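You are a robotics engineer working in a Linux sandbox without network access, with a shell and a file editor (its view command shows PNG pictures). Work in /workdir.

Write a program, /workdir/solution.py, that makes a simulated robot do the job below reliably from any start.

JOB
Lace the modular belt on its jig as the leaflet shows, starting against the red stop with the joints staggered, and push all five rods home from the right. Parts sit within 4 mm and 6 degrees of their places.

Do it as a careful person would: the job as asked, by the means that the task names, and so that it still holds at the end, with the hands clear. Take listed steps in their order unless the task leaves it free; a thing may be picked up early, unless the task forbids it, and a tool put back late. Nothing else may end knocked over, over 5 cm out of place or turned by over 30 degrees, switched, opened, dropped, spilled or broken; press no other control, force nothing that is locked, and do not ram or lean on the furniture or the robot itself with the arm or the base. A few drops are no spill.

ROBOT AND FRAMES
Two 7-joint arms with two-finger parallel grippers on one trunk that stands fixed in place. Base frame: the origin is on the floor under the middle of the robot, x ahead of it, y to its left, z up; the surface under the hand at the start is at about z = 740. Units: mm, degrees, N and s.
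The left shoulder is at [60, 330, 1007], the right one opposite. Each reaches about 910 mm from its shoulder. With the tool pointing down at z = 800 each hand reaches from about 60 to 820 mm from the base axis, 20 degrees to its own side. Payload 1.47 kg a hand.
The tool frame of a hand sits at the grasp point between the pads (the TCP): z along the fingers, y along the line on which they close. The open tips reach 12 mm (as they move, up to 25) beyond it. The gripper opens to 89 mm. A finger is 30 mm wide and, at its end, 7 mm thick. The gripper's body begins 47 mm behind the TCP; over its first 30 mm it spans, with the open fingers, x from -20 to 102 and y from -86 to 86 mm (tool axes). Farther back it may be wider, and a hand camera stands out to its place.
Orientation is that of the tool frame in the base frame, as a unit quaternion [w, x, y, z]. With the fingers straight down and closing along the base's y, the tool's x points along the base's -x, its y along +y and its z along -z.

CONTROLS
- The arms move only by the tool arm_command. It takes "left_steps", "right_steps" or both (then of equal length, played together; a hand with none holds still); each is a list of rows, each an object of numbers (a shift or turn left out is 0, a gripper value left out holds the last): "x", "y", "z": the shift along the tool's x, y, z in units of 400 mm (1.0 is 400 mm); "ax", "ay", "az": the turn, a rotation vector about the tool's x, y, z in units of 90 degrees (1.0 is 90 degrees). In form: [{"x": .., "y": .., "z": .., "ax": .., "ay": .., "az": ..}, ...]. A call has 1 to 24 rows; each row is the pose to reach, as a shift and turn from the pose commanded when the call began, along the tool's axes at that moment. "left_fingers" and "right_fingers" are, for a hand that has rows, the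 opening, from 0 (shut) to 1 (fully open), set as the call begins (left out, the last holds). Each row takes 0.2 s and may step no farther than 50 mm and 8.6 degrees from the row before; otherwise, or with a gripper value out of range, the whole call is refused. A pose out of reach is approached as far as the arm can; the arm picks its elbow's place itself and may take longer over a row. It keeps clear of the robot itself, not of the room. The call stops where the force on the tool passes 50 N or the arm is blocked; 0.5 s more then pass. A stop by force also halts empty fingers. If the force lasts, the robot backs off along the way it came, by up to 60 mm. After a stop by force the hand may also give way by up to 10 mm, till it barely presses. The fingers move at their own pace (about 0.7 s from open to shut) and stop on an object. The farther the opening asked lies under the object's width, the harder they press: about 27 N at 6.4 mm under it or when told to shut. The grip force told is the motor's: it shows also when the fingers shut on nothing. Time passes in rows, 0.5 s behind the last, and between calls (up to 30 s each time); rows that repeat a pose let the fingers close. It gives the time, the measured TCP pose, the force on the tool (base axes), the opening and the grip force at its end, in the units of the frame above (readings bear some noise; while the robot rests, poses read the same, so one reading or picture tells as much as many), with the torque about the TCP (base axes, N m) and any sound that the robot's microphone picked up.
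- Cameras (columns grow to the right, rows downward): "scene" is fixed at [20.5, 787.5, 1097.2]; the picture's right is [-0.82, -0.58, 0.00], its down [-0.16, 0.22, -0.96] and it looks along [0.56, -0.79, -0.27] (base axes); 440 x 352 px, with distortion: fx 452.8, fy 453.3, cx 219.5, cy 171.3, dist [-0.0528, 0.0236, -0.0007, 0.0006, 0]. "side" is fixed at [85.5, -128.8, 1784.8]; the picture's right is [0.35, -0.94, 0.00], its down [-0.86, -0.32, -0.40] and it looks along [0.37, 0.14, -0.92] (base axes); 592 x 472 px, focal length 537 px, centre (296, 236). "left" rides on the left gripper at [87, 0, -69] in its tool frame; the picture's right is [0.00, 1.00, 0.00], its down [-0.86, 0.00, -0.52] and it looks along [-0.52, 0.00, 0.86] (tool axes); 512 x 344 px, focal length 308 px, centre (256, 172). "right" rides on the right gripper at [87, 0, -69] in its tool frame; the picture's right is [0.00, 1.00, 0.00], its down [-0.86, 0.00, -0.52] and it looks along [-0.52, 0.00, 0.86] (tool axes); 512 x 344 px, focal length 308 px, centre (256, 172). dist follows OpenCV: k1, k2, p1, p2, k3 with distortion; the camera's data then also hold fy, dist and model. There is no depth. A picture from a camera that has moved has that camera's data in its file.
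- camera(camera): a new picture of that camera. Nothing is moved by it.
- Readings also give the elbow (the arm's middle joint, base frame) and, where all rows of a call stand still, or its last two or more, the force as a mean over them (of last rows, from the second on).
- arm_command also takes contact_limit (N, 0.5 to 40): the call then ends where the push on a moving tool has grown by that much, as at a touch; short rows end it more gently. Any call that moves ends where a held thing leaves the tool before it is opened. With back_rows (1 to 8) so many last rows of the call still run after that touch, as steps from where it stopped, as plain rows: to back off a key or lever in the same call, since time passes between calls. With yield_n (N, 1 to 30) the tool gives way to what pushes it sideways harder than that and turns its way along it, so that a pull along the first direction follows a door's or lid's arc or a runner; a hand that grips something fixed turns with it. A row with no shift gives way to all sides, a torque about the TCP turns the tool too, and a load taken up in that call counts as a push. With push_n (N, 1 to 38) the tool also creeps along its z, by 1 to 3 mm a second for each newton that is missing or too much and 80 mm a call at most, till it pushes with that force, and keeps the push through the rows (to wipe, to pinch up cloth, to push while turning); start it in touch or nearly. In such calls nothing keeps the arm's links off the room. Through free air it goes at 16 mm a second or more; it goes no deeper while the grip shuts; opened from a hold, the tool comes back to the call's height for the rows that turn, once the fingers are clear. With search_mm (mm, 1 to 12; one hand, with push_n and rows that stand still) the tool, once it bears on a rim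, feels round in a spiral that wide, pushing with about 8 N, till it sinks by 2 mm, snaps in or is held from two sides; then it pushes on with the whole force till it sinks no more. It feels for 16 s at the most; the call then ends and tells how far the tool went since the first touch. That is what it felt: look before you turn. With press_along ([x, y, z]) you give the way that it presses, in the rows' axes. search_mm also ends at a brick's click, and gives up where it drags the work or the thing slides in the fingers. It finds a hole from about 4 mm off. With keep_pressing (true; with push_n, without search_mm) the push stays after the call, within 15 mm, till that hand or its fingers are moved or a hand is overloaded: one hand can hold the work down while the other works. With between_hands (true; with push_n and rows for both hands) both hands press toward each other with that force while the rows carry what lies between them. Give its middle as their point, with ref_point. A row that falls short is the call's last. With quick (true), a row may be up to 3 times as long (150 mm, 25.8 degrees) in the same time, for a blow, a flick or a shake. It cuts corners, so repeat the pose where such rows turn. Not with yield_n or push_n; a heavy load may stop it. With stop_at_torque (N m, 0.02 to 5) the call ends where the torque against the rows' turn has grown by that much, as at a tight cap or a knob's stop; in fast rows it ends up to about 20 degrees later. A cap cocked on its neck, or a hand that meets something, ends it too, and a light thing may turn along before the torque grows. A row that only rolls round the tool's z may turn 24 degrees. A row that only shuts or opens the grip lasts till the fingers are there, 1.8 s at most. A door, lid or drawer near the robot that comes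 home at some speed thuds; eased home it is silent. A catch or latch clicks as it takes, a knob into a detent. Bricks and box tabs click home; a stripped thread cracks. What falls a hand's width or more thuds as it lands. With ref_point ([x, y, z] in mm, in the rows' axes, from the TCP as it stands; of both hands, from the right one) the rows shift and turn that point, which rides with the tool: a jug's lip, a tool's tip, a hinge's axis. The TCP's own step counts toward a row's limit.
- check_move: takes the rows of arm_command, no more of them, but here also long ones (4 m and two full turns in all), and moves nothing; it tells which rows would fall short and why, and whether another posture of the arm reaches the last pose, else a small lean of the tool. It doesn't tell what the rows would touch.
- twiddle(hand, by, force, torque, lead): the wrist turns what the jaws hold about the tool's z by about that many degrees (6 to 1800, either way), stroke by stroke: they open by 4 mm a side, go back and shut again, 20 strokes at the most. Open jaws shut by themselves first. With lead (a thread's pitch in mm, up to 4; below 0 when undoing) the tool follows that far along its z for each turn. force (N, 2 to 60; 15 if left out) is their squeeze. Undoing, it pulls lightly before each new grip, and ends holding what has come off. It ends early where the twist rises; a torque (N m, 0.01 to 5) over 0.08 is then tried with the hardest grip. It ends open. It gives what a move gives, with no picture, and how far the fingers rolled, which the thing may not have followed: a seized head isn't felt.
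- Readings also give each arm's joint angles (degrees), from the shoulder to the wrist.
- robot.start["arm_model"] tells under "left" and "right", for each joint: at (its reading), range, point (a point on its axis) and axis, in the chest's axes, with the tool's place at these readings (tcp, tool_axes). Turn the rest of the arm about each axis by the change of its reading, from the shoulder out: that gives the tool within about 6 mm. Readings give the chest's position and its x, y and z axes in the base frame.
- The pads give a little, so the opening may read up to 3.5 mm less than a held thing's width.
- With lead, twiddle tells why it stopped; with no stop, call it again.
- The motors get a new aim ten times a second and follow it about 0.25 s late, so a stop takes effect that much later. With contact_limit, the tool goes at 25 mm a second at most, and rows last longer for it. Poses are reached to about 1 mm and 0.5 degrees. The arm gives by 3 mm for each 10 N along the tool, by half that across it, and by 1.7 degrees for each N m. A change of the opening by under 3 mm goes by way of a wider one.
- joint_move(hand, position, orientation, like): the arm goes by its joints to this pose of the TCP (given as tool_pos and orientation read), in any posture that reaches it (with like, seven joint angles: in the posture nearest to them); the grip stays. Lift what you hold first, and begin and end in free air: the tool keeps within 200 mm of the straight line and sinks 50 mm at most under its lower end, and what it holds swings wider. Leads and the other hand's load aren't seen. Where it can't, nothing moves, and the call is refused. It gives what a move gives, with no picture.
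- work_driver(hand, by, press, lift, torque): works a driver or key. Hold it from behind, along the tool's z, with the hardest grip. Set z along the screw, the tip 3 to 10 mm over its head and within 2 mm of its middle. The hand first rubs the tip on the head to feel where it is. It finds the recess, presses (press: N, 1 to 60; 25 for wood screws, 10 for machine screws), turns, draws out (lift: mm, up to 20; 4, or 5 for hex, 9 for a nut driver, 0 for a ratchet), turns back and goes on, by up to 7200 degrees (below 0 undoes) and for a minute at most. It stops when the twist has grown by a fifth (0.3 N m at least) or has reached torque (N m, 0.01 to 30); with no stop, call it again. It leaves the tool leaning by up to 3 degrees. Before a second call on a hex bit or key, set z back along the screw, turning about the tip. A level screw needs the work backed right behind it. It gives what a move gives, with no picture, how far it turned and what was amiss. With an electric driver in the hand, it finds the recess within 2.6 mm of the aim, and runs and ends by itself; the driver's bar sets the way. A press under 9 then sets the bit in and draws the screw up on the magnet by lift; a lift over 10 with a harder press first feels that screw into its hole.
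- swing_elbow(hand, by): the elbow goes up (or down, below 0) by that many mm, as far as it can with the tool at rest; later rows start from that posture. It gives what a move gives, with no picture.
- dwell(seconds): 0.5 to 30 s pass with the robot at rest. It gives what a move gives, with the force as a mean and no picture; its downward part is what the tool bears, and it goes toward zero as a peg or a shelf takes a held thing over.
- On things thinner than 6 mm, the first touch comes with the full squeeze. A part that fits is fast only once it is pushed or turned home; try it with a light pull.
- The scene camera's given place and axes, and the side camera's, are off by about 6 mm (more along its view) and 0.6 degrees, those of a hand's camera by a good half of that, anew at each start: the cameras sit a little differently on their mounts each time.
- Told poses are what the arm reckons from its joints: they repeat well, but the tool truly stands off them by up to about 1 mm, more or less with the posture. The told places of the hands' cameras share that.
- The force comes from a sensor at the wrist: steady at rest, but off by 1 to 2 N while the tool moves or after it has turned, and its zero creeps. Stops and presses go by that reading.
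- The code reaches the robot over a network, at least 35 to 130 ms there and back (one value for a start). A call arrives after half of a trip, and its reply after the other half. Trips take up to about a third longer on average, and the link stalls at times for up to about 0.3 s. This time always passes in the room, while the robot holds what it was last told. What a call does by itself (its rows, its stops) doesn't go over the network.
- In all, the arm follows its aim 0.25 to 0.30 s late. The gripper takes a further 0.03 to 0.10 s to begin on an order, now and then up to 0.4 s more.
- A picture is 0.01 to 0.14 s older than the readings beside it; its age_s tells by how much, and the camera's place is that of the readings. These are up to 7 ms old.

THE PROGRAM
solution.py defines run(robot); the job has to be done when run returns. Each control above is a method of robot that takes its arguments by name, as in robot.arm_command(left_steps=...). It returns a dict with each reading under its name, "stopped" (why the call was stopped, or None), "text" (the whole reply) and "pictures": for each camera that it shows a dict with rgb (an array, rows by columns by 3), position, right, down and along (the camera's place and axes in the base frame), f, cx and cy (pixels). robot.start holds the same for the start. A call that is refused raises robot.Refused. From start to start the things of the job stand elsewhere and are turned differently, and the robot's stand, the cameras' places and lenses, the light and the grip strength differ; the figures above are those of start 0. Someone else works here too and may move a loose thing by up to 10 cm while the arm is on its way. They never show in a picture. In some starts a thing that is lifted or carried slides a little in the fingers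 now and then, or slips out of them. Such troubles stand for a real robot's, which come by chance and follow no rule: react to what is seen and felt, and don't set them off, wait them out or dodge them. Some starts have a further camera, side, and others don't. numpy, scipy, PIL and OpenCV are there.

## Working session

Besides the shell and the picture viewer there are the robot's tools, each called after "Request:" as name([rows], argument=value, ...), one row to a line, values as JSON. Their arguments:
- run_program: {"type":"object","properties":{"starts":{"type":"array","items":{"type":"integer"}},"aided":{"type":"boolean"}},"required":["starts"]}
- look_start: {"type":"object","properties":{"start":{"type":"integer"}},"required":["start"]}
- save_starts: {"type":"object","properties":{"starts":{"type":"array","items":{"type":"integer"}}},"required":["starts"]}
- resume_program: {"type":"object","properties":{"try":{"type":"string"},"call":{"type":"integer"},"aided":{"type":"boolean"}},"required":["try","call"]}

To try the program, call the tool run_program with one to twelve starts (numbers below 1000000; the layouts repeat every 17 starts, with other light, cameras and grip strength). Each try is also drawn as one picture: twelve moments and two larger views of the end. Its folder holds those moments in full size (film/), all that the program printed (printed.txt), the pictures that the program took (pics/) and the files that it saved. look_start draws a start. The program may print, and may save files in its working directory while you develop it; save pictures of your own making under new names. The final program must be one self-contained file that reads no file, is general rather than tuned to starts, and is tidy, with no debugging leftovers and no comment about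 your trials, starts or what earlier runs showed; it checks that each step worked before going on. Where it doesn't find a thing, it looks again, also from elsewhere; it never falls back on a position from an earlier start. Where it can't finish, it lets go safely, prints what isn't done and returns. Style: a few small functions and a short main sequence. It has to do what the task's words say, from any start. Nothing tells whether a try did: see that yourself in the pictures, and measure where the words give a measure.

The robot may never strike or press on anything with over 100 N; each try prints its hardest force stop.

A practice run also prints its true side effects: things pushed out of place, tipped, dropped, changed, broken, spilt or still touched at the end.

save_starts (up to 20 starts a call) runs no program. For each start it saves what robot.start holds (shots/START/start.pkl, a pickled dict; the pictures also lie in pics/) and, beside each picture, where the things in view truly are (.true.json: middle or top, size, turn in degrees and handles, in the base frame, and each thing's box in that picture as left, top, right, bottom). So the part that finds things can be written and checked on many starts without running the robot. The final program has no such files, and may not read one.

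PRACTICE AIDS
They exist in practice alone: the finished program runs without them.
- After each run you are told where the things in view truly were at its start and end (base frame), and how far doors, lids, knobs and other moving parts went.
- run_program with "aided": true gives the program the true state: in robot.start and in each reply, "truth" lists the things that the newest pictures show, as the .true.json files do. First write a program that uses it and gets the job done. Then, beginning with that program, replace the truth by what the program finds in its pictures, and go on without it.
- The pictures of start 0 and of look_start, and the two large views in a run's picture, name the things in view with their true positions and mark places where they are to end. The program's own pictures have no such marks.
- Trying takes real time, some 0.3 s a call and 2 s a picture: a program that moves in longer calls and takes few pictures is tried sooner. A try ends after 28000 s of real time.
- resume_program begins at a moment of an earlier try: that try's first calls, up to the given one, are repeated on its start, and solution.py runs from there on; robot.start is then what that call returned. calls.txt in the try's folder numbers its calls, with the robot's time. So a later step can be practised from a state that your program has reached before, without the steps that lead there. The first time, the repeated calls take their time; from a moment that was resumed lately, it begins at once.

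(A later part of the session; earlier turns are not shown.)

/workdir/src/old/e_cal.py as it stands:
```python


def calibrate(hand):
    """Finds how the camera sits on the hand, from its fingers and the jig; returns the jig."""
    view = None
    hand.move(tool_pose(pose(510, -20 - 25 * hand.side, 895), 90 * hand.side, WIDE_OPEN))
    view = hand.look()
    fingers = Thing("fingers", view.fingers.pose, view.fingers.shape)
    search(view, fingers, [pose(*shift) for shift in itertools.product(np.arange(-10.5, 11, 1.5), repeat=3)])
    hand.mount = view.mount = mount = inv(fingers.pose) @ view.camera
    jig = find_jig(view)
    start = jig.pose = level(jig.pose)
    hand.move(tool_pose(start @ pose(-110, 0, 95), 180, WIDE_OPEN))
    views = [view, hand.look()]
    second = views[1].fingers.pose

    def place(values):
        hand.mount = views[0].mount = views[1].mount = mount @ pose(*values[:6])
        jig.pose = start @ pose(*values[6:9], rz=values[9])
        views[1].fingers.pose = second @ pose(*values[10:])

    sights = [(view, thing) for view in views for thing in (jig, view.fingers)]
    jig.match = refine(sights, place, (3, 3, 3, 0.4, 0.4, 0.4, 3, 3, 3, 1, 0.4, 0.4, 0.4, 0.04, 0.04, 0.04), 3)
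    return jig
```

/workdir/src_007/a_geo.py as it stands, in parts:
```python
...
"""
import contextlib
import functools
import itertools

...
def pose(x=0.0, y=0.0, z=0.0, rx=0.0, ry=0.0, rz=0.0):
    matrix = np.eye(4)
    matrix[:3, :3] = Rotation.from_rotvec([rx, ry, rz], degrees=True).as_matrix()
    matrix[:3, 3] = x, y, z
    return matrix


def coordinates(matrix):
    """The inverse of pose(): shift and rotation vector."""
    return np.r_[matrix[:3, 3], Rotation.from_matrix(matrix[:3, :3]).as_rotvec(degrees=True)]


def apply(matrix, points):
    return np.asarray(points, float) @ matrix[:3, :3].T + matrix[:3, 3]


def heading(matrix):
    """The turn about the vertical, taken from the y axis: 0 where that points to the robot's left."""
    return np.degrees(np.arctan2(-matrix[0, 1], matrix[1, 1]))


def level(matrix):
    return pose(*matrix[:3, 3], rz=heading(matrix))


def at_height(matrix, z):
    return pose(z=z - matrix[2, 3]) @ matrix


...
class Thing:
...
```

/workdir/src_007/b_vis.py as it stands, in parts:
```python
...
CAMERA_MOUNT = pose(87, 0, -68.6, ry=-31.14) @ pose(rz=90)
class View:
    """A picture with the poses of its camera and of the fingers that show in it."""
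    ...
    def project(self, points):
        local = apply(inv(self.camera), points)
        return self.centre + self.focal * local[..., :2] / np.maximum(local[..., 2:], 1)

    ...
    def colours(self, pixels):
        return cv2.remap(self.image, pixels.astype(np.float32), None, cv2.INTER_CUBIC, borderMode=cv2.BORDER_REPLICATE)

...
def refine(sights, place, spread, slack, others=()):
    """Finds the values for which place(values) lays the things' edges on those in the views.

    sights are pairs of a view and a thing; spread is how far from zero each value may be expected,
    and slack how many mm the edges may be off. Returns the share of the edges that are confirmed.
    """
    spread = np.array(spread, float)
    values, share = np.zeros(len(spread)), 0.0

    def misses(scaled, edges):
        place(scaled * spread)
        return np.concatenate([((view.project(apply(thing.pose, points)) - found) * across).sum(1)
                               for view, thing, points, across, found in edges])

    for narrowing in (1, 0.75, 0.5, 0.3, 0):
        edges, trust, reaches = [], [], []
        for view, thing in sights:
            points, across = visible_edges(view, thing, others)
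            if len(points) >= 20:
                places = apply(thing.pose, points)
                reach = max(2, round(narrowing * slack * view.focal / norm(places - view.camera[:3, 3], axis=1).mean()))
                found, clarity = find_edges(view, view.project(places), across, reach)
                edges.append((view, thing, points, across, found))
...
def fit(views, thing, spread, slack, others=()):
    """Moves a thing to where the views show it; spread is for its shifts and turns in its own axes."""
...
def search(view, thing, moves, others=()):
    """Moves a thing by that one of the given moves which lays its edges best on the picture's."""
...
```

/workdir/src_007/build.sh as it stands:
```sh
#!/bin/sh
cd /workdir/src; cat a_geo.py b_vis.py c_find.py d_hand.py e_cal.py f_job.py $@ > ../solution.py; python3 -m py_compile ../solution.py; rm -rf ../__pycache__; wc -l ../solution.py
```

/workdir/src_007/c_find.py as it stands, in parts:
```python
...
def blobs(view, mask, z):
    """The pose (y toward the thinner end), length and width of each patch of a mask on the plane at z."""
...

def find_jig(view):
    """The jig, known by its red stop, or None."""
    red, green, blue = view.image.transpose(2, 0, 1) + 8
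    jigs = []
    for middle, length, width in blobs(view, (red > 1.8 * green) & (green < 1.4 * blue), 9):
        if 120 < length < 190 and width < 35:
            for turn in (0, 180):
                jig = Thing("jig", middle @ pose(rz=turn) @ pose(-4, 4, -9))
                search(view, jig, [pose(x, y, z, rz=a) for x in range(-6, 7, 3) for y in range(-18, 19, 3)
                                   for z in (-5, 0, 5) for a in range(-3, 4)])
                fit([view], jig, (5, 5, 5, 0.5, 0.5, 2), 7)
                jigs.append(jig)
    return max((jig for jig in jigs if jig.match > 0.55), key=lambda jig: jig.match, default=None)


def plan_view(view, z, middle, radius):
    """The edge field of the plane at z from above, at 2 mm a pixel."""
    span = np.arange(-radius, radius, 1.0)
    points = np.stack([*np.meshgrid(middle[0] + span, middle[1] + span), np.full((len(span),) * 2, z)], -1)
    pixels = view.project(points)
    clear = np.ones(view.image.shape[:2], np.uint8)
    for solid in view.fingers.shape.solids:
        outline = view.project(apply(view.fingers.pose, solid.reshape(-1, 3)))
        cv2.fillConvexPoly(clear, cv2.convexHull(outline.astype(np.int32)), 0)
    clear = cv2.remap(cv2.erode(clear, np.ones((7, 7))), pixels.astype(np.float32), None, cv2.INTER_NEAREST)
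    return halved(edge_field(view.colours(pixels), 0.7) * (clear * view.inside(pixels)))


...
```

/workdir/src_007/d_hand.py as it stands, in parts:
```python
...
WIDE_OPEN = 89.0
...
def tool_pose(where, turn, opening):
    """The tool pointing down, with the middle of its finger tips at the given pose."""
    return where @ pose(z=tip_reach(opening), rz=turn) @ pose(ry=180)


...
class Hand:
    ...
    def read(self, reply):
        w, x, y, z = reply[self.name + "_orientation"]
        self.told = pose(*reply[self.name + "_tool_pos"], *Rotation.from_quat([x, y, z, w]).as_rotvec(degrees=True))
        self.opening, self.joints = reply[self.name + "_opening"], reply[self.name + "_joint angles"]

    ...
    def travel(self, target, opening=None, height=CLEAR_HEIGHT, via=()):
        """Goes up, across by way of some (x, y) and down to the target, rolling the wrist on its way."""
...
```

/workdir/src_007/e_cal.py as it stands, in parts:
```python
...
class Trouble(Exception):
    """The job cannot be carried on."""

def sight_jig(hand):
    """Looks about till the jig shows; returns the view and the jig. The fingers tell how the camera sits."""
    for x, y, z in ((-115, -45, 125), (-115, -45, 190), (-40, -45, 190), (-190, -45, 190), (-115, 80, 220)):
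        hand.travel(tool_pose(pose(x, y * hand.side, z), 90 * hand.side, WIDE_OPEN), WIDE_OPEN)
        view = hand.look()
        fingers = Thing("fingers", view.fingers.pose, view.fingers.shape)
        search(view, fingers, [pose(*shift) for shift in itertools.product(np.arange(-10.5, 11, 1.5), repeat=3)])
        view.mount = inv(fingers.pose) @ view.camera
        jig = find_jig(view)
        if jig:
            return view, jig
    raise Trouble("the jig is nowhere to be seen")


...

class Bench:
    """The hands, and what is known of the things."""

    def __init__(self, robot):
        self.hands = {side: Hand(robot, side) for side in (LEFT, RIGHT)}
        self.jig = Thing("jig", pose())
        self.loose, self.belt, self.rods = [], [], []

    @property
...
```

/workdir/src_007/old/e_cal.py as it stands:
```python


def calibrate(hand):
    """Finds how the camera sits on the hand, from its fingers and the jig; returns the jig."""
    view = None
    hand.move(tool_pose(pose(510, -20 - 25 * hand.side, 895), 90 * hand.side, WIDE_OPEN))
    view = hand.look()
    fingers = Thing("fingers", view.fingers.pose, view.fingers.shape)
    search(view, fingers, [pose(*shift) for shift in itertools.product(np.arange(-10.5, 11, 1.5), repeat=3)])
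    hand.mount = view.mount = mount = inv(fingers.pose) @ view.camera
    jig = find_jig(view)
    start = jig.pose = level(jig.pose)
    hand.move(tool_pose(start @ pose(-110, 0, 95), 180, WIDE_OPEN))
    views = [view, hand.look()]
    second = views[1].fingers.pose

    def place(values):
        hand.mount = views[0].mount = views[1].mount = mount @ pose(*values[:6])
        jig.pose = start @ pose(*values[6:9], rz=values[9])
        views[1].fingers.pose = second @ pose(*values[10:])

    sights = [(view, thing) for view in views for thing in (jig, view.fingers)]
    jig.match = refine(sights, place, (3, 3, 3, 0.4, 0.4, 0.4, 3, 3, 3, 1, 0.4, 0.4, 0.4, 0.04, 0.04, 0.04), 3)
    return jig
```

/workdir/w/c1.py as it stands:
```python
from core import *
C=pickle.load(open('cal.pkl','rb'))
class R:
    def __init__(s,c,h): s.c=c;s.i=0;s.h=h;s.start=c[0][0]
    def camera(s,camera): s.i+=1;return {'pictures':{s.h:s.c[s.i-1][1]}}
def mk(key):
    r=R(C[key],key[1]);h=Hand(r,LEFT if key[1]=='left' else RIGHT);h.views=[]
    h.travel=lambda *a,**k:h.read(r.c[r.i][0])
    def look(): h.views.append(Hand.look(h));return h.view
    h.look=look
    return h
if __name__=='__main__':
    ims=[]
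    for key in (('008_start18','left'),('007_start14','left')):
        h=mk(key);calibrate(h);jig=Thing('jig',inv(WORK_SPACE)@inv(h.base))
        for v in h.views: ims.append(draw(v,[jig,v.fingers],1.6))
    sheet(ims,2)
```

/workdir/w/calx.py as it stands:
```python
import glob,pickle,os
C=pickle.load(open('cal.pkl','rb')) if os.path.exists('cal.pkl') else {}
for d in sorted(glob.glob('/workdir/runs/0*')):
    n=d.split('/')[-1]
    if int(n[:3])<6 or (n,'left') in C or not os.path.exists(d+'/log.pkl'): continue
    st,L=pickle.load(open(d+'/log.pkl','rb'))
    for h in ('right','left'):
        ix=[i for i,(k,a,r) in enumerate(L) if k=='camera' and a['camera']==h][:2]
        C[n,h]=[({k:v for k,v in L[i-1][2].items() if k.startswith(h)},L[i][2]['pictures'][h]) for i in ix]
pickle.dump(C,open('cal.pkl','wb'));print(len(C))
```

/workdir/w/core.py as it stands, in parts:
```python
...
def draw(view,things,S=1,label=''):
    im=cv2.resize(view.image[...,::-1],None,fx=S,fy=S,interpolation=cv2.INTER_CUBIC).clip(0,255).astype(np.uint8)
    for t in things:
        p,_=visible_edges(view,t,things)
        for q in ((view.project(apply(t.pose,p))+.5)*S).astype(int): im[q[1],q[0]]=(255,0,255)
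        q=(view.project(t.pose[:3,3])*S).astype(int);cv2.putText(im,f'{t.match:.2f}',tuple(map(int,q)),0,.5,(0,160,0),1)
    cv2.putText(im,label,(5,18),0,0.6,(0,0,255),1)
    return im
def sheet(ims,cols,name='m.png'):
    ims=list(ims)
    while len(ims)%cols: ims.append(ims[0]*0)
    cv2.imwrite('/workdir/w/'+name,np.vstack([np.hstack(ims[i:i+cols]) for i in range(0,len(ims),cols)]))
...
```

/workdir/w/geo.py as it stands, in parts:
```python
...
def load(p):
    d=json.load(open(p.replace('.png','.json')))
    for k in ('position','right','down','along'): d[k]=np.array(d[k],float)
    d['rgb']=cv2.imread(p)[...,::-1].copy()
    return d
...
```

View /workdir/w/m.png

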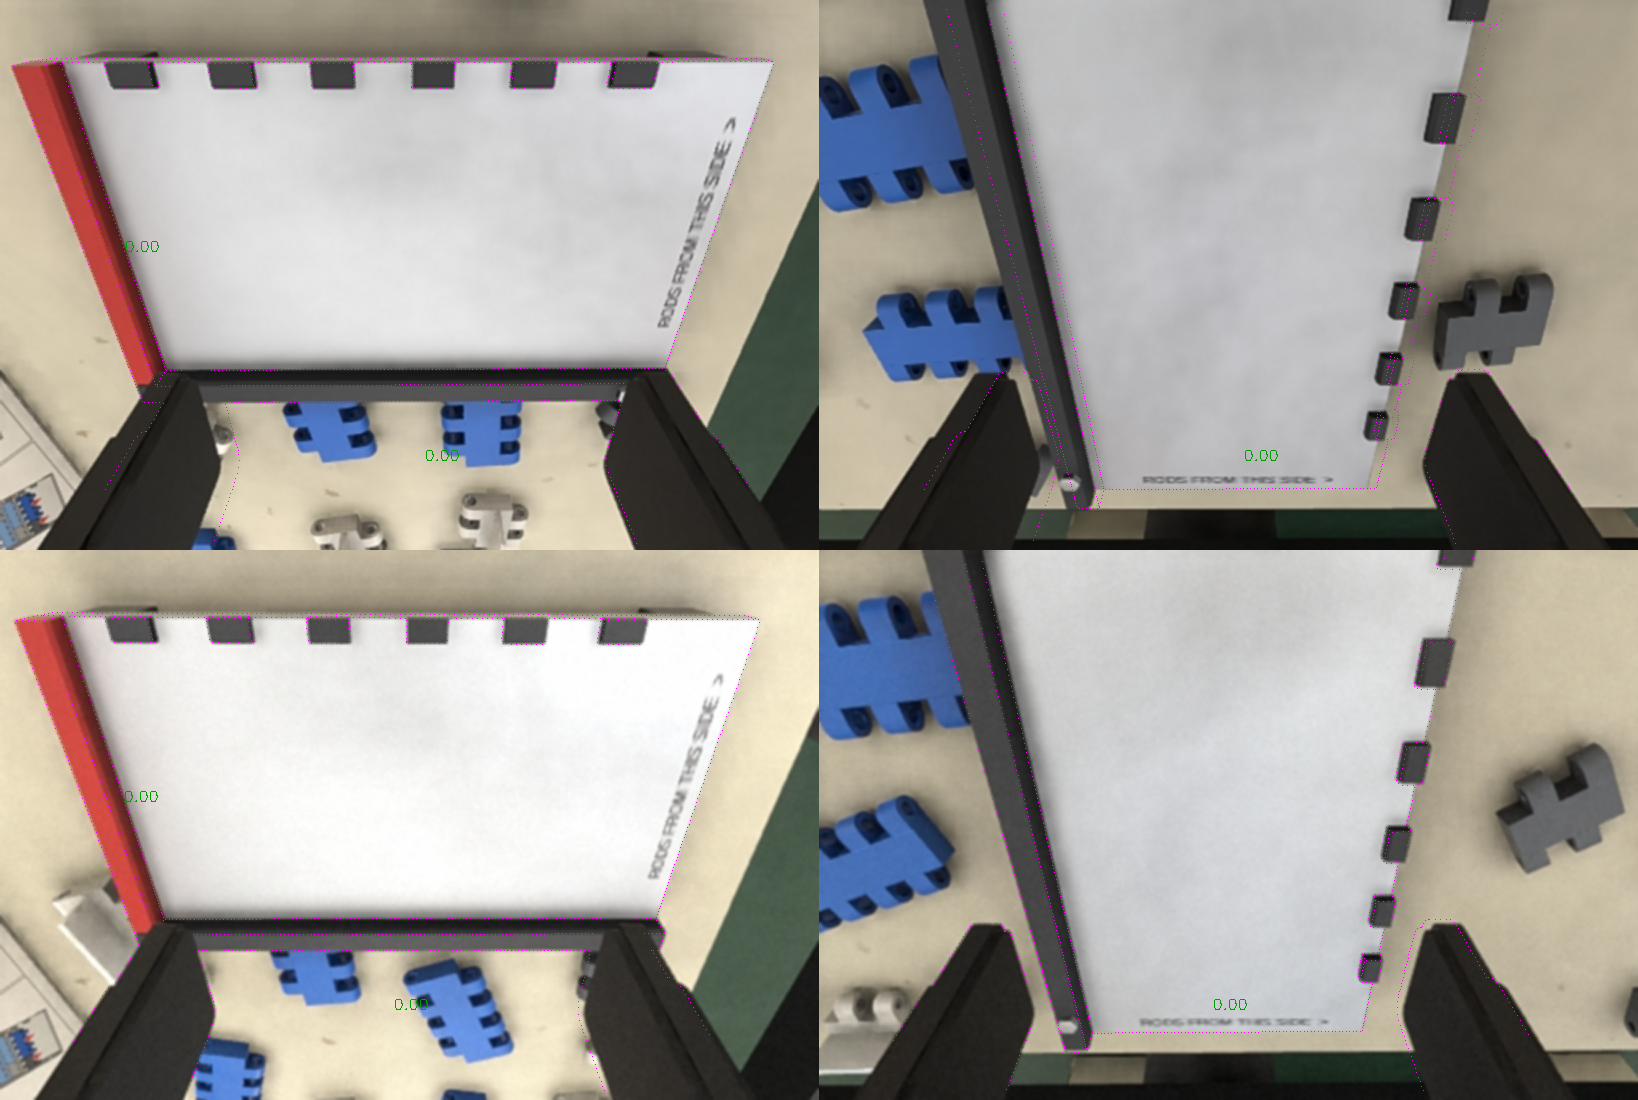

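```bash
cd /workdir/src && python3 - <<'E'
s=open('e_cal.py').read()
a=s.index('def sight_jig');b=s.index('class Bench')
s=s[:a]+'''def place_camera(views):
    """Finds roughly how the camera sits on the hand, by the dark fingers that all the views share."""
    view = copy.copy(views[0])
    view.image = np.max([each.image for each in views], 0)
    fingers = Thing("fingers", view.fingers.pose, view.fingers.shape)
    search(view, fingers, [view.mount @ pose(x, y, 2 * z) @ inv(view.mount)
                           for x, y, z in itertools.product(range(-9, 10), repeat=3)])
    return inv(fingers.pose) @ view.camera


def reconcile(hand, first, second, jig):
    """Adjusts the camera's mount and the jig's pose to two views; returns whether both then agree."""
    mount = place_camera([first, second])
    start = level(first.fingers.pose @ mount @ inv(first.camera) @ jig.pose)

    def place(values):
        first.mount = second.mount = mount @ pose(*values[:6])
        jig.pose = start @ pose(*values[6:9], rz=values[9])
        second.fingers.pose = hand.pose @ pose(*values[10:])

    sights = [(view, thing) for view in (first, second) for thing in (jig, view.fingers)]
    refine(sights, place, (3, 3, 3, 0.4, 0.4, 0.4, 3, 3, 3, 1, 0.4, 0.4, 0.4, 0.04, 0.04, 0.04), 4)
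    return all(refine([sight], lambda values: None, [0], 0) > 0.5 for sight in sights)


def calibrate(hand):
    """Looks about till the jig shows; finds where it stands and how the camera sits on the hand."""
    for x, y, z in ((-115, -60, 125), (-115, -30, 150), (-40, -45, 190), (-190, -45, 190), (-115, 80, 220)):
        hand.travel(tool_pose(pose(x, y * hand.side, z), 90 * hand.side, WIDE_OPEN), WIDE_OPEN)
        first = hand.look()
        jig = find_jig(first)
        if jig:
            hand.travel(tool_pose(level(jig.pose) @ pose(-110, 0, 95), 180, WIDE_OPEN))
            if reconcile(hand, first, hand.look(), jig):
                hand.mount, hand.base = first.mount, inv(jig.pose) @ hand.base
                return
    raise Trouble("the jig is nowhere to be seen")


'''+s[b:]
open('e_cal.py','w').write(s)
s=open('a_geo.py').read().replace('import contextlib\n','import contextlib\nimport copy\n');open('a_geo.py','w').write(s)
s=open('b_vis.py').read().replace('''    for narrowing in (1, 0.75''','''    place(values)
    for narrowing in (1, 0.75''');open('b_vis.py','w').write(s)
E
cd ../w; cat > c2.py <<'E'
from c1 import *
import core
r0=core.refine;S=[]
def rf(*a): x=r0(*a);S.append(x);return x
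core.refine=rf
A=[]
for key in C:
    h=mk(key);t=time.time()
    try: calibrate(h)
    except Exception as e: print(key,'FAIL',repr(e),np.array(S[-5:]));continue
    c=coordinates(inv(h.base))[[0,1,2,5]];A.append(np.r_[c,S[-4:]])
    if abs(c[:3]-[637.2,-19.7,768.8]).max()>1 or min(S[-4:])<0.7: print(key,c,np.array(S[-5:]),coordinates(inv(CAMERA_MOUNT)@h.mount),round(time.time()-t,1))
A=np.array(A);print(A.mean(0),A.std(0),A.min(0))
E
python3 c2.py
```

```text
('006_start1', 'right') FAIL IndexError('list index out of range') [0.45 0.93]
('006_start2', 'right') FAIL IndexError('list index out of range') [0.85 0.72 0.93 0.57 0.89]
('006_start2', 'left') [637.97 -18.68 768.76   0.15] [0.8  0.82 0.9  0.71 0.93] [-3.85  1.24 -0.57  0.16  0.22  0.11] 1.5
('007_start1', 'right') FAIL IndexError('list index out of range') [0.9  0.71 0.93 0.47 0.92]
('007_start10', 'right') FAIL IndexError('list index out of range') [0.8  0.73 0.92 0.51 0.93]
('007_start11', 'left') [636.94 -19.76 768.66   0.11] [0.8  0.83 0.87 0.69 0.96] [ 0.61 -3.79  3.97 -0.42  0.05 -0.01] 1.5
('007_start13', 'right') FAIL IndexError('list index out of range') [0.87 0.69 0.96 0.52 0.96]
('007_start14', 'right') FAIL IndexError('list index out of range') [0.89 0.73 0.9  0.56 0.93]
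('007_start3', 'right') [637.12 -19.41 768.89  -0.03] [0.82 0.88 0.96 0.67 0.94] [ 1.78 -1.12  0.21  0.4  -0.22 -0.31] 1.3
('007_start3', 'left') [637.04 -19.35 768.52   0.09] [0.8  0.83 0.96 0.7  0.9 ] [ 0.23 -1.02  5.77  0.12 -0.1  -0.02] 1.0
('007_start4', 'right') FAIL IndexError('list index out of range') [0.96 0.7  0.9  0.46 0.83]
('007_start5', 'right') [636.72 -19.31 767.7    0.14] [0.86 0.89 0.93 0.79 0.85] [ 4.61  1.24 -4.69  0.19 -0.37 -0.14] 1.1
('007_start5', 'left') FAIL IndexError('list index out of range') [0.67 0.85 0.77 0.94 0.  ]
('007_start6', 'right') FAIL IndexError('list index out of range') [0.77 0.94 0.   0.51 0.94]
('007_start8', 'right') FAIL IndexError('list index out of range') [0.89 0.73 0.9  0.52 0.94]
('007_start9', 'right') FAIL IndexError('list index out of range') [0.96 0.7  0.96 0.49 0.87]
('007_start9', 'left') [638.3  -19.77 769.24  -0.1 ] [0.81 0.82 0.83 0.76 0.84] [ 2.02  2.81 -2.01 -0.07  0.22 -0.39] 1.1
('008_start17', 'right') FAIL IndexError('list index out of range') [0.83 0.76 0.84 0.6  0.96]
('008_start18', 'right') [637.6  -19.57 769.57  -0.02] [0.82 0.88 0.94 0.68 0.94] [ 3.24 -2.52 -0.03  0.1  -0.23 -0.27] 1.3
('008_start18', 'left') [637.07 -20.11 768.91  -0.04] [0.81 0.86 0.89 0.69 0.96] [-1.02  0.32  5.26 -0.14  0.19  0.04] 1.2
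('008_start19', 'right') FAIL IndexError('list index out of range') [0.89 0.69 0.96 0.58 0.94]
('008_start20', 'right') FAIL IndexError('list index out of range') [0.93 0.71 0.94 0.51 0.88]
('008_start21', 'right') FAIL IndexError('list index out of range') [0.83 0.84 0.87 0.78 0.86]
('008_start21', 'left') [636.64 -21.17 768.22  -0.11] [0.8  0.81 0.88 0.72 0.97] [-0.33  4.53 -0.68  0.07 -0.05 -0.62] 1.2
('008_start22', 'right') FAIL IndexError('list index out of range') [0.88 0.72 0.97 0.58 0.88]
('008_start24', 'right') FAIL IndexError('list index out of range') [0.91 0.75 0.94 0.49 0.84]
('008_start24', 'left') [637.15 -19.29 768.87   0.15] [0.77 0.79 0.92 0.67 0.96] [ 0.52  3.03  2.   -0.1   0.15 -0.23] 1.7
('008_start26', 'right') FAIL IndexError('list index out of range') [0.92 0.67 0.96 0.53 0.9 ]
('008_start27', 'right') FAIL IndexError('list index out of range') [0.83 0.78 0.91 0.51 0.92]
('008_start32', 'right') FAIL IndexError('list index out of range') [0.94 0.71 0.93 0.54 0.94]
('008_start32', 'left') [636.89 -19.68 768.44  -0.01] [0.82 0.86 0.92 0.7  0.96] [-1.45 -0.39 -3.82 -0.03  0.16  0.1 ] 1.5
('008_start33', 'right') FAIL IndexError('list index out of range') [0.92 0.7  0.96 0.55 0.93]
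[637.23 -19.77 768.75   0.02   0.86   0.9    0.73   0.93] [0.44 0.43 0.39 0.08 0.03 0.05 0.04 0.03] [636.31 -21.17 767.7   -0.13   0.78   0.8    0.67   0.84]
```

```bash
cd /workdir/w; cat > c3.py <<'E'
from c1 import *
import core
s0=core.search;P=[]
def sr(v,t,m,*a): p=t.pose;s0(v,t,m,*a);P.append((p,t.pose,t))
core.search=sr
for key in list(C)[:52:3]:
    h=mk(key);h.travel();v=h.look();P.clear();j=find_jig(v)
    p,q,t=min(P,key=lambda x:abs(heading(x[0])));m=t.match;r=t.pose
    fit([v],t,(5,5,5,.5,.5,2),7);m2=t.match;fit([v],t,(5,5,5,.5,.5,2),7)
    print(key,len(P),coordinates(inv(p)@t.pose).round(1),coordinates(inv(q)@t.pose).round(1),round(m,2),round(m2,2),round(t.match,2))
E
python3 c3.py
```

```text
Traceback (most recent call last):
  File "/workdir/w/c3.py", line 8, in <module>
    p,q,t=min(P,key=lambda x:abs(heading(x[0])));m=t.match;r=t.pose
          ~~~^^^^^^^^^^^^^^^^^^^^^^^^^^^^^^^^^^^
ValueError: min() iterable argument is empty
```

```bash
cd /workdir/w; cat > c3.py <<'E'
from c1 import *
ims=[]
for key in list(C)[:52:5]:
    h=mk(key);h.travel();v=h.look()
    red, green, blue = v.image.transpose(2, 0, 1) + 8
    print(key,[(coordinates(m).round(),round(l),round(w)) for m,l,w in blobs(v, (red > 1.8 * green) & (green < 1.4 * blue), 9)])
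    ims.append(draw(v,[],.8))
sheet(ims[:6],3)
E
python3 c3.py
```

```text
('006_start1', 'right') [(array([ 22.,  -1.,   9.,   0.,   0., 180.]), 111, 17)]
('007_start1', 'left') [(array([ 17., -23.,   9.,   0.,   0.,  -0.]), 157, 17)]
('007_start13', 'right') [(array([ 27.,  -0.,   9.,   0.,   0., 180.]), 109, 18)]
('007_start3', 'left') [(array([ 23., -22.,   9.,   0.,   0.,  -0.]), 161, 19)]
('007_start6', 'right') [(array([ 22., -11.,   9.,   0.,   0., 180.]), 120, 17)]
('007_start8', 'left') [(array([ 22., -20.,   9.,   0.,   0.,  -0.]), 161, 18)]
('008_start18', 'right') [(array([ 20., -18.,   9.,   0.,   0., 180.]), 133, 18)]
('008_start20', 'left') [(array([ 25., -24.,   9.,   0.,   0.,  -0.]), 162, 18)]
('008_start24', 'right') [(array([  18.,   -0.,    9.,   -0.,   -0., -180.]), 115, 17)]
('008_start27', 'left') [(array([ 24., -22.,   9.,   0.,   0.,  -0.]), 161, 19)]
('008_start33', 'right') [(array([  20.,   -6.,    9.,   -0.,   -0., -180.]), 116, 17)]
```

View /workdir/w/m.png

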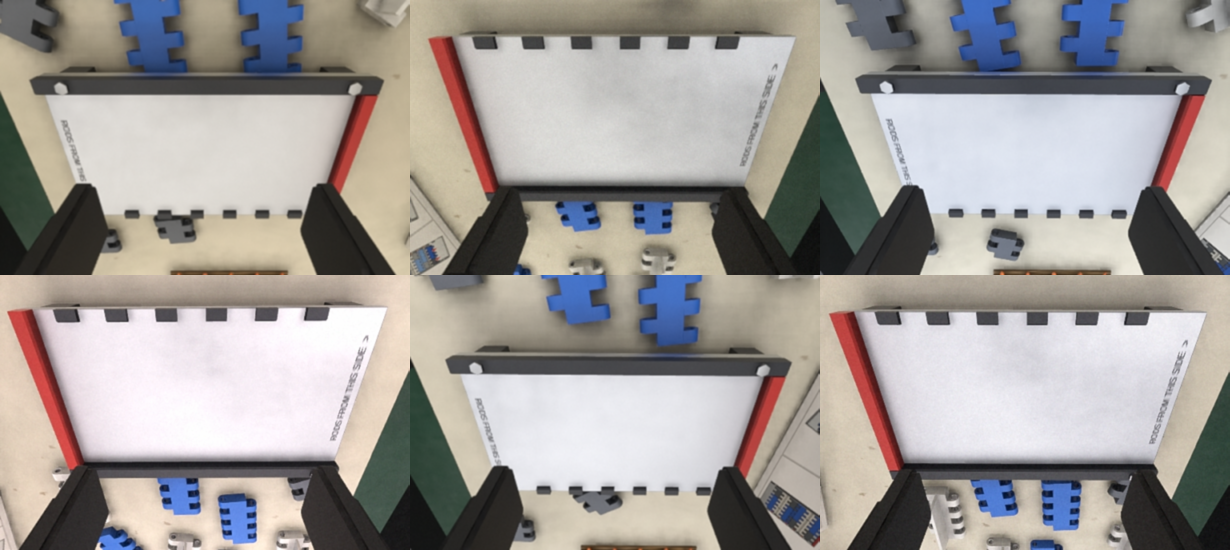

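```bash
cd /workdir/w; sed -i 's/((-115, -60, 125), (-115, -30, 150), (-40, -45, 190), (-190, -45, 190), (-115, 80, 220))/((-115, -40, 150), (-115, -40, 190), (-40, -40, 190), (-190, -40, 190), (-115, 80, 220))/' ../src/e_cal.py
python3 - <<'E'
s=open('calx.py').read()
s=s.replace("ix=[i for i,(k,a,r) in enumerate(L) if k=='camera' and a['camera']==h][:2]","ix=[int(l.split()[0][1:])-1 for l in open(d+'/trace.txt') if l.split()[1:] in (['sight_jig','camera',h],['calibrate','camera',h])][-2:]")
open('calx.py','w').write(s)
E
rm cal.pkl; python3 calx.py; sed -i 's/<0.7:/<0.62:/' c2.py; python3 c2.py
```

```text
52
('006_start2', 'left') [637.97 -18.68 768.76   0.15] [0.8  0.82 0.9  0.71 0.93] [-3.85  1.24 -0.57  0.16  0.22  0.11] 1.4
('007_start5', 'right') [636.72 -19.31 767.7    0.14] [0.86 0.89 0.93 0.79 0.85] [ 4.61  1.24 -4.69  0.19 -0.37 -0.14] 1.1
('007_start5', 'left') FAIL IndexError('list index out of range') [0.67 0.85 0.77 0.94 0.  ]
('007_start8', 'right') [636.6  -18.38 768.36   0.2 ] [0.86 0.93 0.93 0.71 0.94] [ 1.03 -0.97  2.4  -0.27 -0.09  0.11] 1.1
('007_start9', 'left') [638.3  -19.77 769.24  -0.1 ] [0.81 0.82 0.83 0.76 0.84] [ 2.02  2.81 -2.01 -0.07  0.22 -0.39] 1.1
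('008_start17', 'right') [637.36 -18.52 769.26  -0.21] [0.88 0.96 0.95 0.7  0.95] [ 0.1   0.89  0.57 -0.2  -0.33  0.27] 1.3
('008_start19', 'right') [635.22 -19.33 767.43   0.13] [0.86 0.92 0.96 0.69 0.95] [-0.91  0.21  0.35  0.37  0.03  0.13] 1.2
('008_start20', 'right') [636.74 -20.56 767.76  -0.06] [0.86 0.88 0.85 0.81 0.9 ] [-1.34  0.89  2.39 -0.12  0.36 -0.18] 1.2
('008_start21', 'right') FAIL IndexError('list index out of range') [0.83 0.84 0.87 0.78 0.86]
('008_start21', 'left') [636.64 -21.17 768.22  -0.11] [0.8  0.81 0.88 0.72 0.97] [-0.33  4.53 -0.68  0.07 -0.05 -0.62] 1.2
[637.16 -19.66 768.73   0.03   0.88   0.91   0.73   0.93] [0.48 0.51 0.42 0.09 0.04 0.05 0.04 0.03] [635.22 -21.17 767.43  -0.21   0.78   0.8    0.66   0.84]
```

```bash
cd /workdir/w; cat > c3.py <<'E'
from c1 import *
import core
s0=core.search;P=[]
def sr(v,t,m,*a): p=t.pose;s0(v,t,m,*a);P.append((p,t.pose,t))
core.search=sr
A=[]
for key in list(C):
    h=mk(key);h.travel();v=h.look();P.clear();j=find_jig(v)
    red, green, blue = v.image.transpose(2, 0, 1) + 8
    if not P: print(key,[(coordinates(m).round(),round(l),round(w)) for m,l,w in blobs(v, (red > 1.8 * green) & (green < 1.4 * blue), 9)]);continue
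    p,q,t=min(P,key=lambda x:abs(heading(x[0])));m=t.match;r=t.pose
    fit([v],t,(5,5,5,.5,.5,2),7);m2=t.match
    c=v.colours(v.project(apply(t.pose,[[(5,y,11.8) for y in range(-30,30,5)]])))[0].mean(0)+8
    A.append(np.r_[coordinates(inv(p)@t.pose)[[0,1,2,5]],m,m2,c[0]/c[1],c[1]/c[2],max(x[2].match for x in P if x[2] is not t)])
A=np.array(A);print(A.mean(0),A.min(0),A.max(0),sep='\n')
E
python3 c3.py
```

```text
('008_start21', 'right') [(array([  15.,  -10.,    9.,   -0.,   -0., -180.]), 120, 16)]
[ 0.53 -0.74 -0.33  0.06  0.86  0.86  2.58  1.07  0.57]
[ -6.54 -15.34  -7.19  -0.36   0.56   0.58   2.39   0.97   0.45]
[5.83 5.44 7.72 0.49 0.96 0.96 2.82 1.16 0.67]
```

```bash
cd /workdir/src && python3 - <<'E'
s=open('c_find.py').read()
a=s.index('def find_jig');b=s.index('def plan_view')
s=s[:a]+'''def find_jig(view):
    """The jig, known by the red stop at its far end, or None."""
    red, green, blue = view.image.transpose(2, 0, 1) + 8
    for middle, length, width in blobs(view, (red > 1.8 * green) & (green < 1.4 * blue), 9):
        if 115 < length < 190 and width < 35:
            jig = Thing("jig", forward(middle) @ pose(-4, 4, -9))
            for step in (4, 2):
                search(view, jig, [pose(*step * np.array([x, 1.5 * y, z]), rz=turn * step / 4)
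                                   for x, y, z, turn in itertools.product(range(-3, 4), repeat=4)])
            if fit([view], jig, (5, 5, 5, 0.5, 0.5, 2), 7) > 0.6:
                return jig
    return None


'''+s[b:]
open('c_find.py','w').write(s)
s=open('a_geo.py').read()
s=s.replace('''def at_height(''','''def forward(matrix):
    """The pose, or the one half a turn from it, whichever heads less than 90 degrees off."""
    return matrix @ pose(rz=180 * (abs(heading(matrix)) > 90))


def at_height(''')
open('a_geo.py','w').write(s)
E
cd ../w; python3 c2.py | grep -E "FAIL|^\["; cat > c3.py <<'E'
from c1 import *
A=[]
for key in list(C):
    h=mk(key);h.travel();v=h.look();j=find_jig(v);A.append(j.match if j else 0)
print(np.sort(A))
E
python3 c3.py
```

```text
('007_start11', 'left') FAIL IndexError('list index out of range') [0.86 0.95 0.77 0.95 0.49]
('007_start3', 'left') FAIL IndexError('list index out of range') [0.88 0.96 0.67 0.94 0.53]
('007_start5', 'left') FAIL IndexError('list index out of range') [0.89 0.93 0.79 0.85 0.52]
('007_start8', 'left') FAIL IndexError('list index out of range') [0.93 0.93 0.71 0.94 0.52]
('008_start18', 'left') FAIL IndexError('list index out of range') [0.88 0.94 0.68 0.94 0.51]
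('008_start20', 'left') FAIL IndexError('list index out of range') [0.88 0.85 0.81 0.9  0.5 ]
('008_start27', 'left') FAIL IndexError('list index out of range') [0.91 0.94 0.74 0.94 0.53]
[637.15 -19.66 768.72   0.03   0.88   0.9    0.73   0.92] [0.5  0.54 0.44 0.09 0.04 0.05 0.04 0.03] [635.22 -21.17 767.43  -0.22   0.78   0.77   0.66   0.84]
[0.   0.   0.   0.   0.   0.   0.   0.75 0.76 0.77 0.78 0.81 0.81 0.82 0.83 0.83 0.84 0.84 0.84 0.85 0.85 0.85 0.85 0.86 0.87 0.87 0.87 0.87 0.88 0.88 0.88
 0.88 0.88 0.89 0.89 0.89 0.9  0.9  0.9  0.91 0.92 0.92 0.92 0.93 0.93 0.93 0.94 0.94 0.94 0.94 0.95 0.96]
```

```bash
cd /workdir/w; cat > c3.py <<'E'
from c1 import *
import core
s0=core.search;P=[]
def sr(v,t,m,*a): p=t.pose;s0(v,t,m,*a);P.append(t);print(coordinates(p),coordinates(t.pose))
core.search=sr
ims=[]
for key in [('007_start11', 'left'),('007_start5', 'left')]:
    h=mk(key);h.travel();v=h.look();j=find_jig(v);print(coordinates(P[-1].pose));ims.append(draw(v,[P[-1]],1.7))
sheet(ims,2)
E
python3 c3.py
```

```text
[ 19.02 -17.89   0.     0.     0.     0.29] [ 19.02 -17.89 -12.     0.     0.     0.29]
[ 19.02 -17.89 -12.     0.     0.     0.29] [ 19.02 -17.89 -12.     0.     0.     0.29]
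[ 19.28 -17.4  -12.64   0.08  -0.11  -0.08]
[ 25.44 -19.11  -0.     0.     0.    -0.25] [ 21.44 -19.09  -8.     0.     0.     0.75]
[ 21.44 -19.09  -8.     0.     0.     0.75] [ 21.48 -22.09  -8.     0.     0.    -0.25]
[ 21.91 -21.08  -7.95   0.62  -0.46  -0.18]
```

View /workdir/w/m.png

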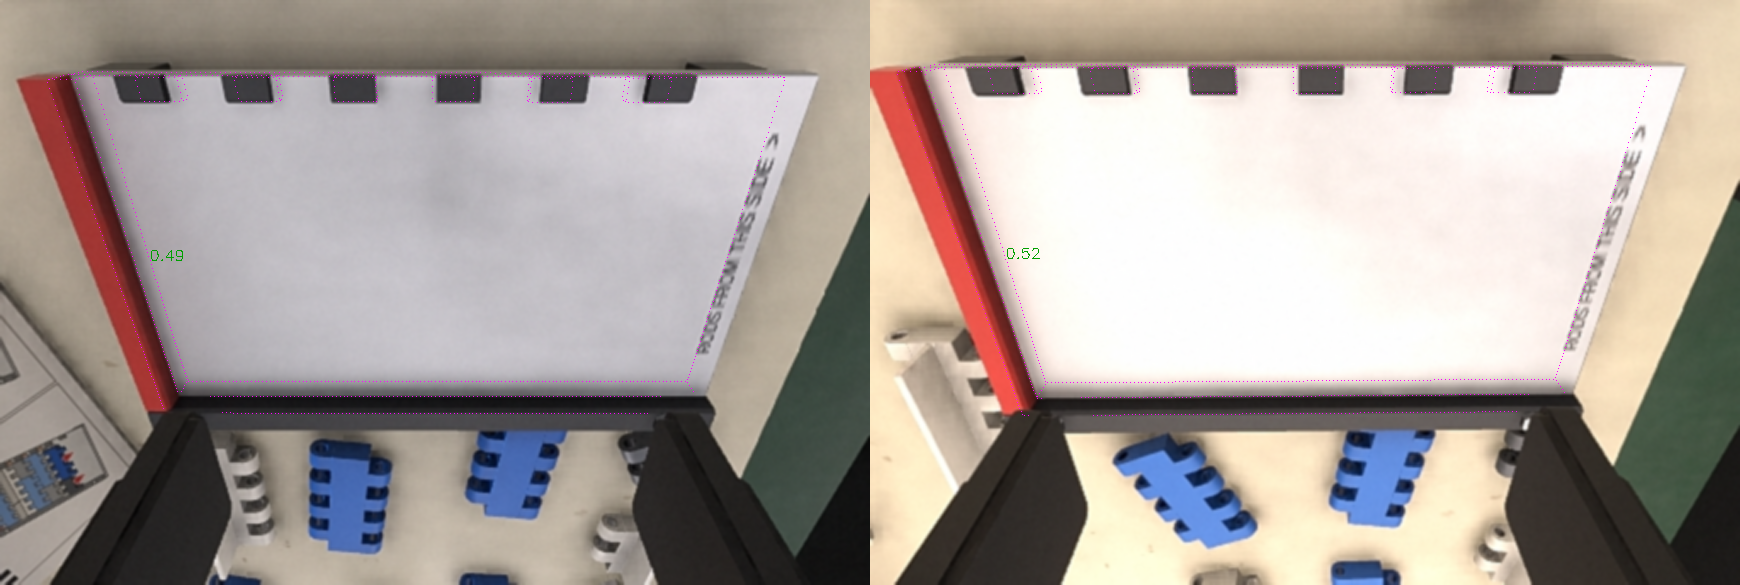

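```bash
cd /workdir/src && python3 - <<'E'
s=open('c_find.py').read()
a=s.index('def find_jig');b=s.index('def plan_view')
s=s[:a]+'''def find_jig(view):
    """The jig, known by the red stop at its far end, or None."""
    red, green, blue = view.image.transpose(2, 0, 1) + 8
    jigs = []
    for z in range(-3, 22, 4):
        for middle, length, width in blobs(view, (red > 1.8 * green) & (green < 1.4 * blue), z):
            if 115 < length < 190 and width < 35:
                jig = Thing("jig", forward(middle) @ pose(-4, 4, -9))
                search(view, jig, [pose(x, y, rz=turn) for x in (-2, 0, 2) for y in range(-20, 21, 2)
                                   for turn in range(-2, 3)])
                fit([view], jig, (5, 5, 5, 0.5, 0.5, 2), 6)
                jigs.append(jig)
    return max((jig for jig in jigs if jig.match > 0.62), key=lambda jig: jig.match, default=None)


'''+s[b:]
open('c_find.py','w').write(s)
E
cd ../w; python3 c2.py | grep -E "FAIL|^\["; cat > c3.py <<'E'
from c1 import *
A=[]
for key in list(C):
    h=mk(key);h.travel();v=h.look();j=find_jig(v);A.append(j.match if j else 0)
print(np.sort(A))
E
python3 c3.py
```

```text
[637.16 -19.68 768.73   0.02   0.87   0.91   0.73   0.92] [0.47 0.52 0.42 0.09 0.04 0.05 0.04 0.03] [635.22 -21.16 767.43  -0.22   0.78   0.78   0.66   0.83]
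[0.76 0.77 0.8  0.81 0.81 0.82 0.82 0.82 0.82 0.83 0.83 0.83 0.84 0.84 0.84 0.85 0.85 0.85 0.85 0.86 0.86 0.86 0.86 0.87 0.87 0.87 0.87 0.87 0.88 0.88 0.88
 0.88 0.89 0.89 0.89 0.9  0.9  0.9  0.9  0.91 0.92 0.92 0.93 0.93 0.93 0.93 0.94 0.94 0.95 0.95 0.96 0.96]
```

```bash
cd /workdir/w; cat > d1.py <<'E'
from core import *
def cases(pat='008'):
    out=[]
    for f in sorted(glob.glob(f'/workdir/runs/{pat}*/data.pkl')):
        D=pickle.load(open(f,'rb'))
        for i in range(0,len(D),3):
            out.append(dict(D[i],name=f.split('/')[-2][-2:]+f"#{D[i]['case']}",kind=D[i]['truth']['name'][:-7],views=[View(d['pic'],d['tool'],d['opening'],d['mount']) for d in D[i:i+3]],built=[Thing(k,p) for k,p in D[i]['built']]))
    return out
if __name__=='__main__':
    ims=[]
    for c in cases():
        for v in c['views']:
            p=v.project(c['where']);s=norm(c['where']-v.camera[:3,3])/308*1.25
            im=cv2.warpAffine(v.image[...,::-1].astype(np.uint8),np.array([[s,0,100-s*p[0]],[0,s,100-s*p[1]]]),(200,200),flags=cv2.INTER_CUBIC)
            cv2.putText(im,c['name']+f" {c['truth']['tilt']}",(2,12),0,.4,(0,0,255));ims.append(im)
    sheet(ims,6)
E
python3 d1.py
```

```text
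(no output)
```

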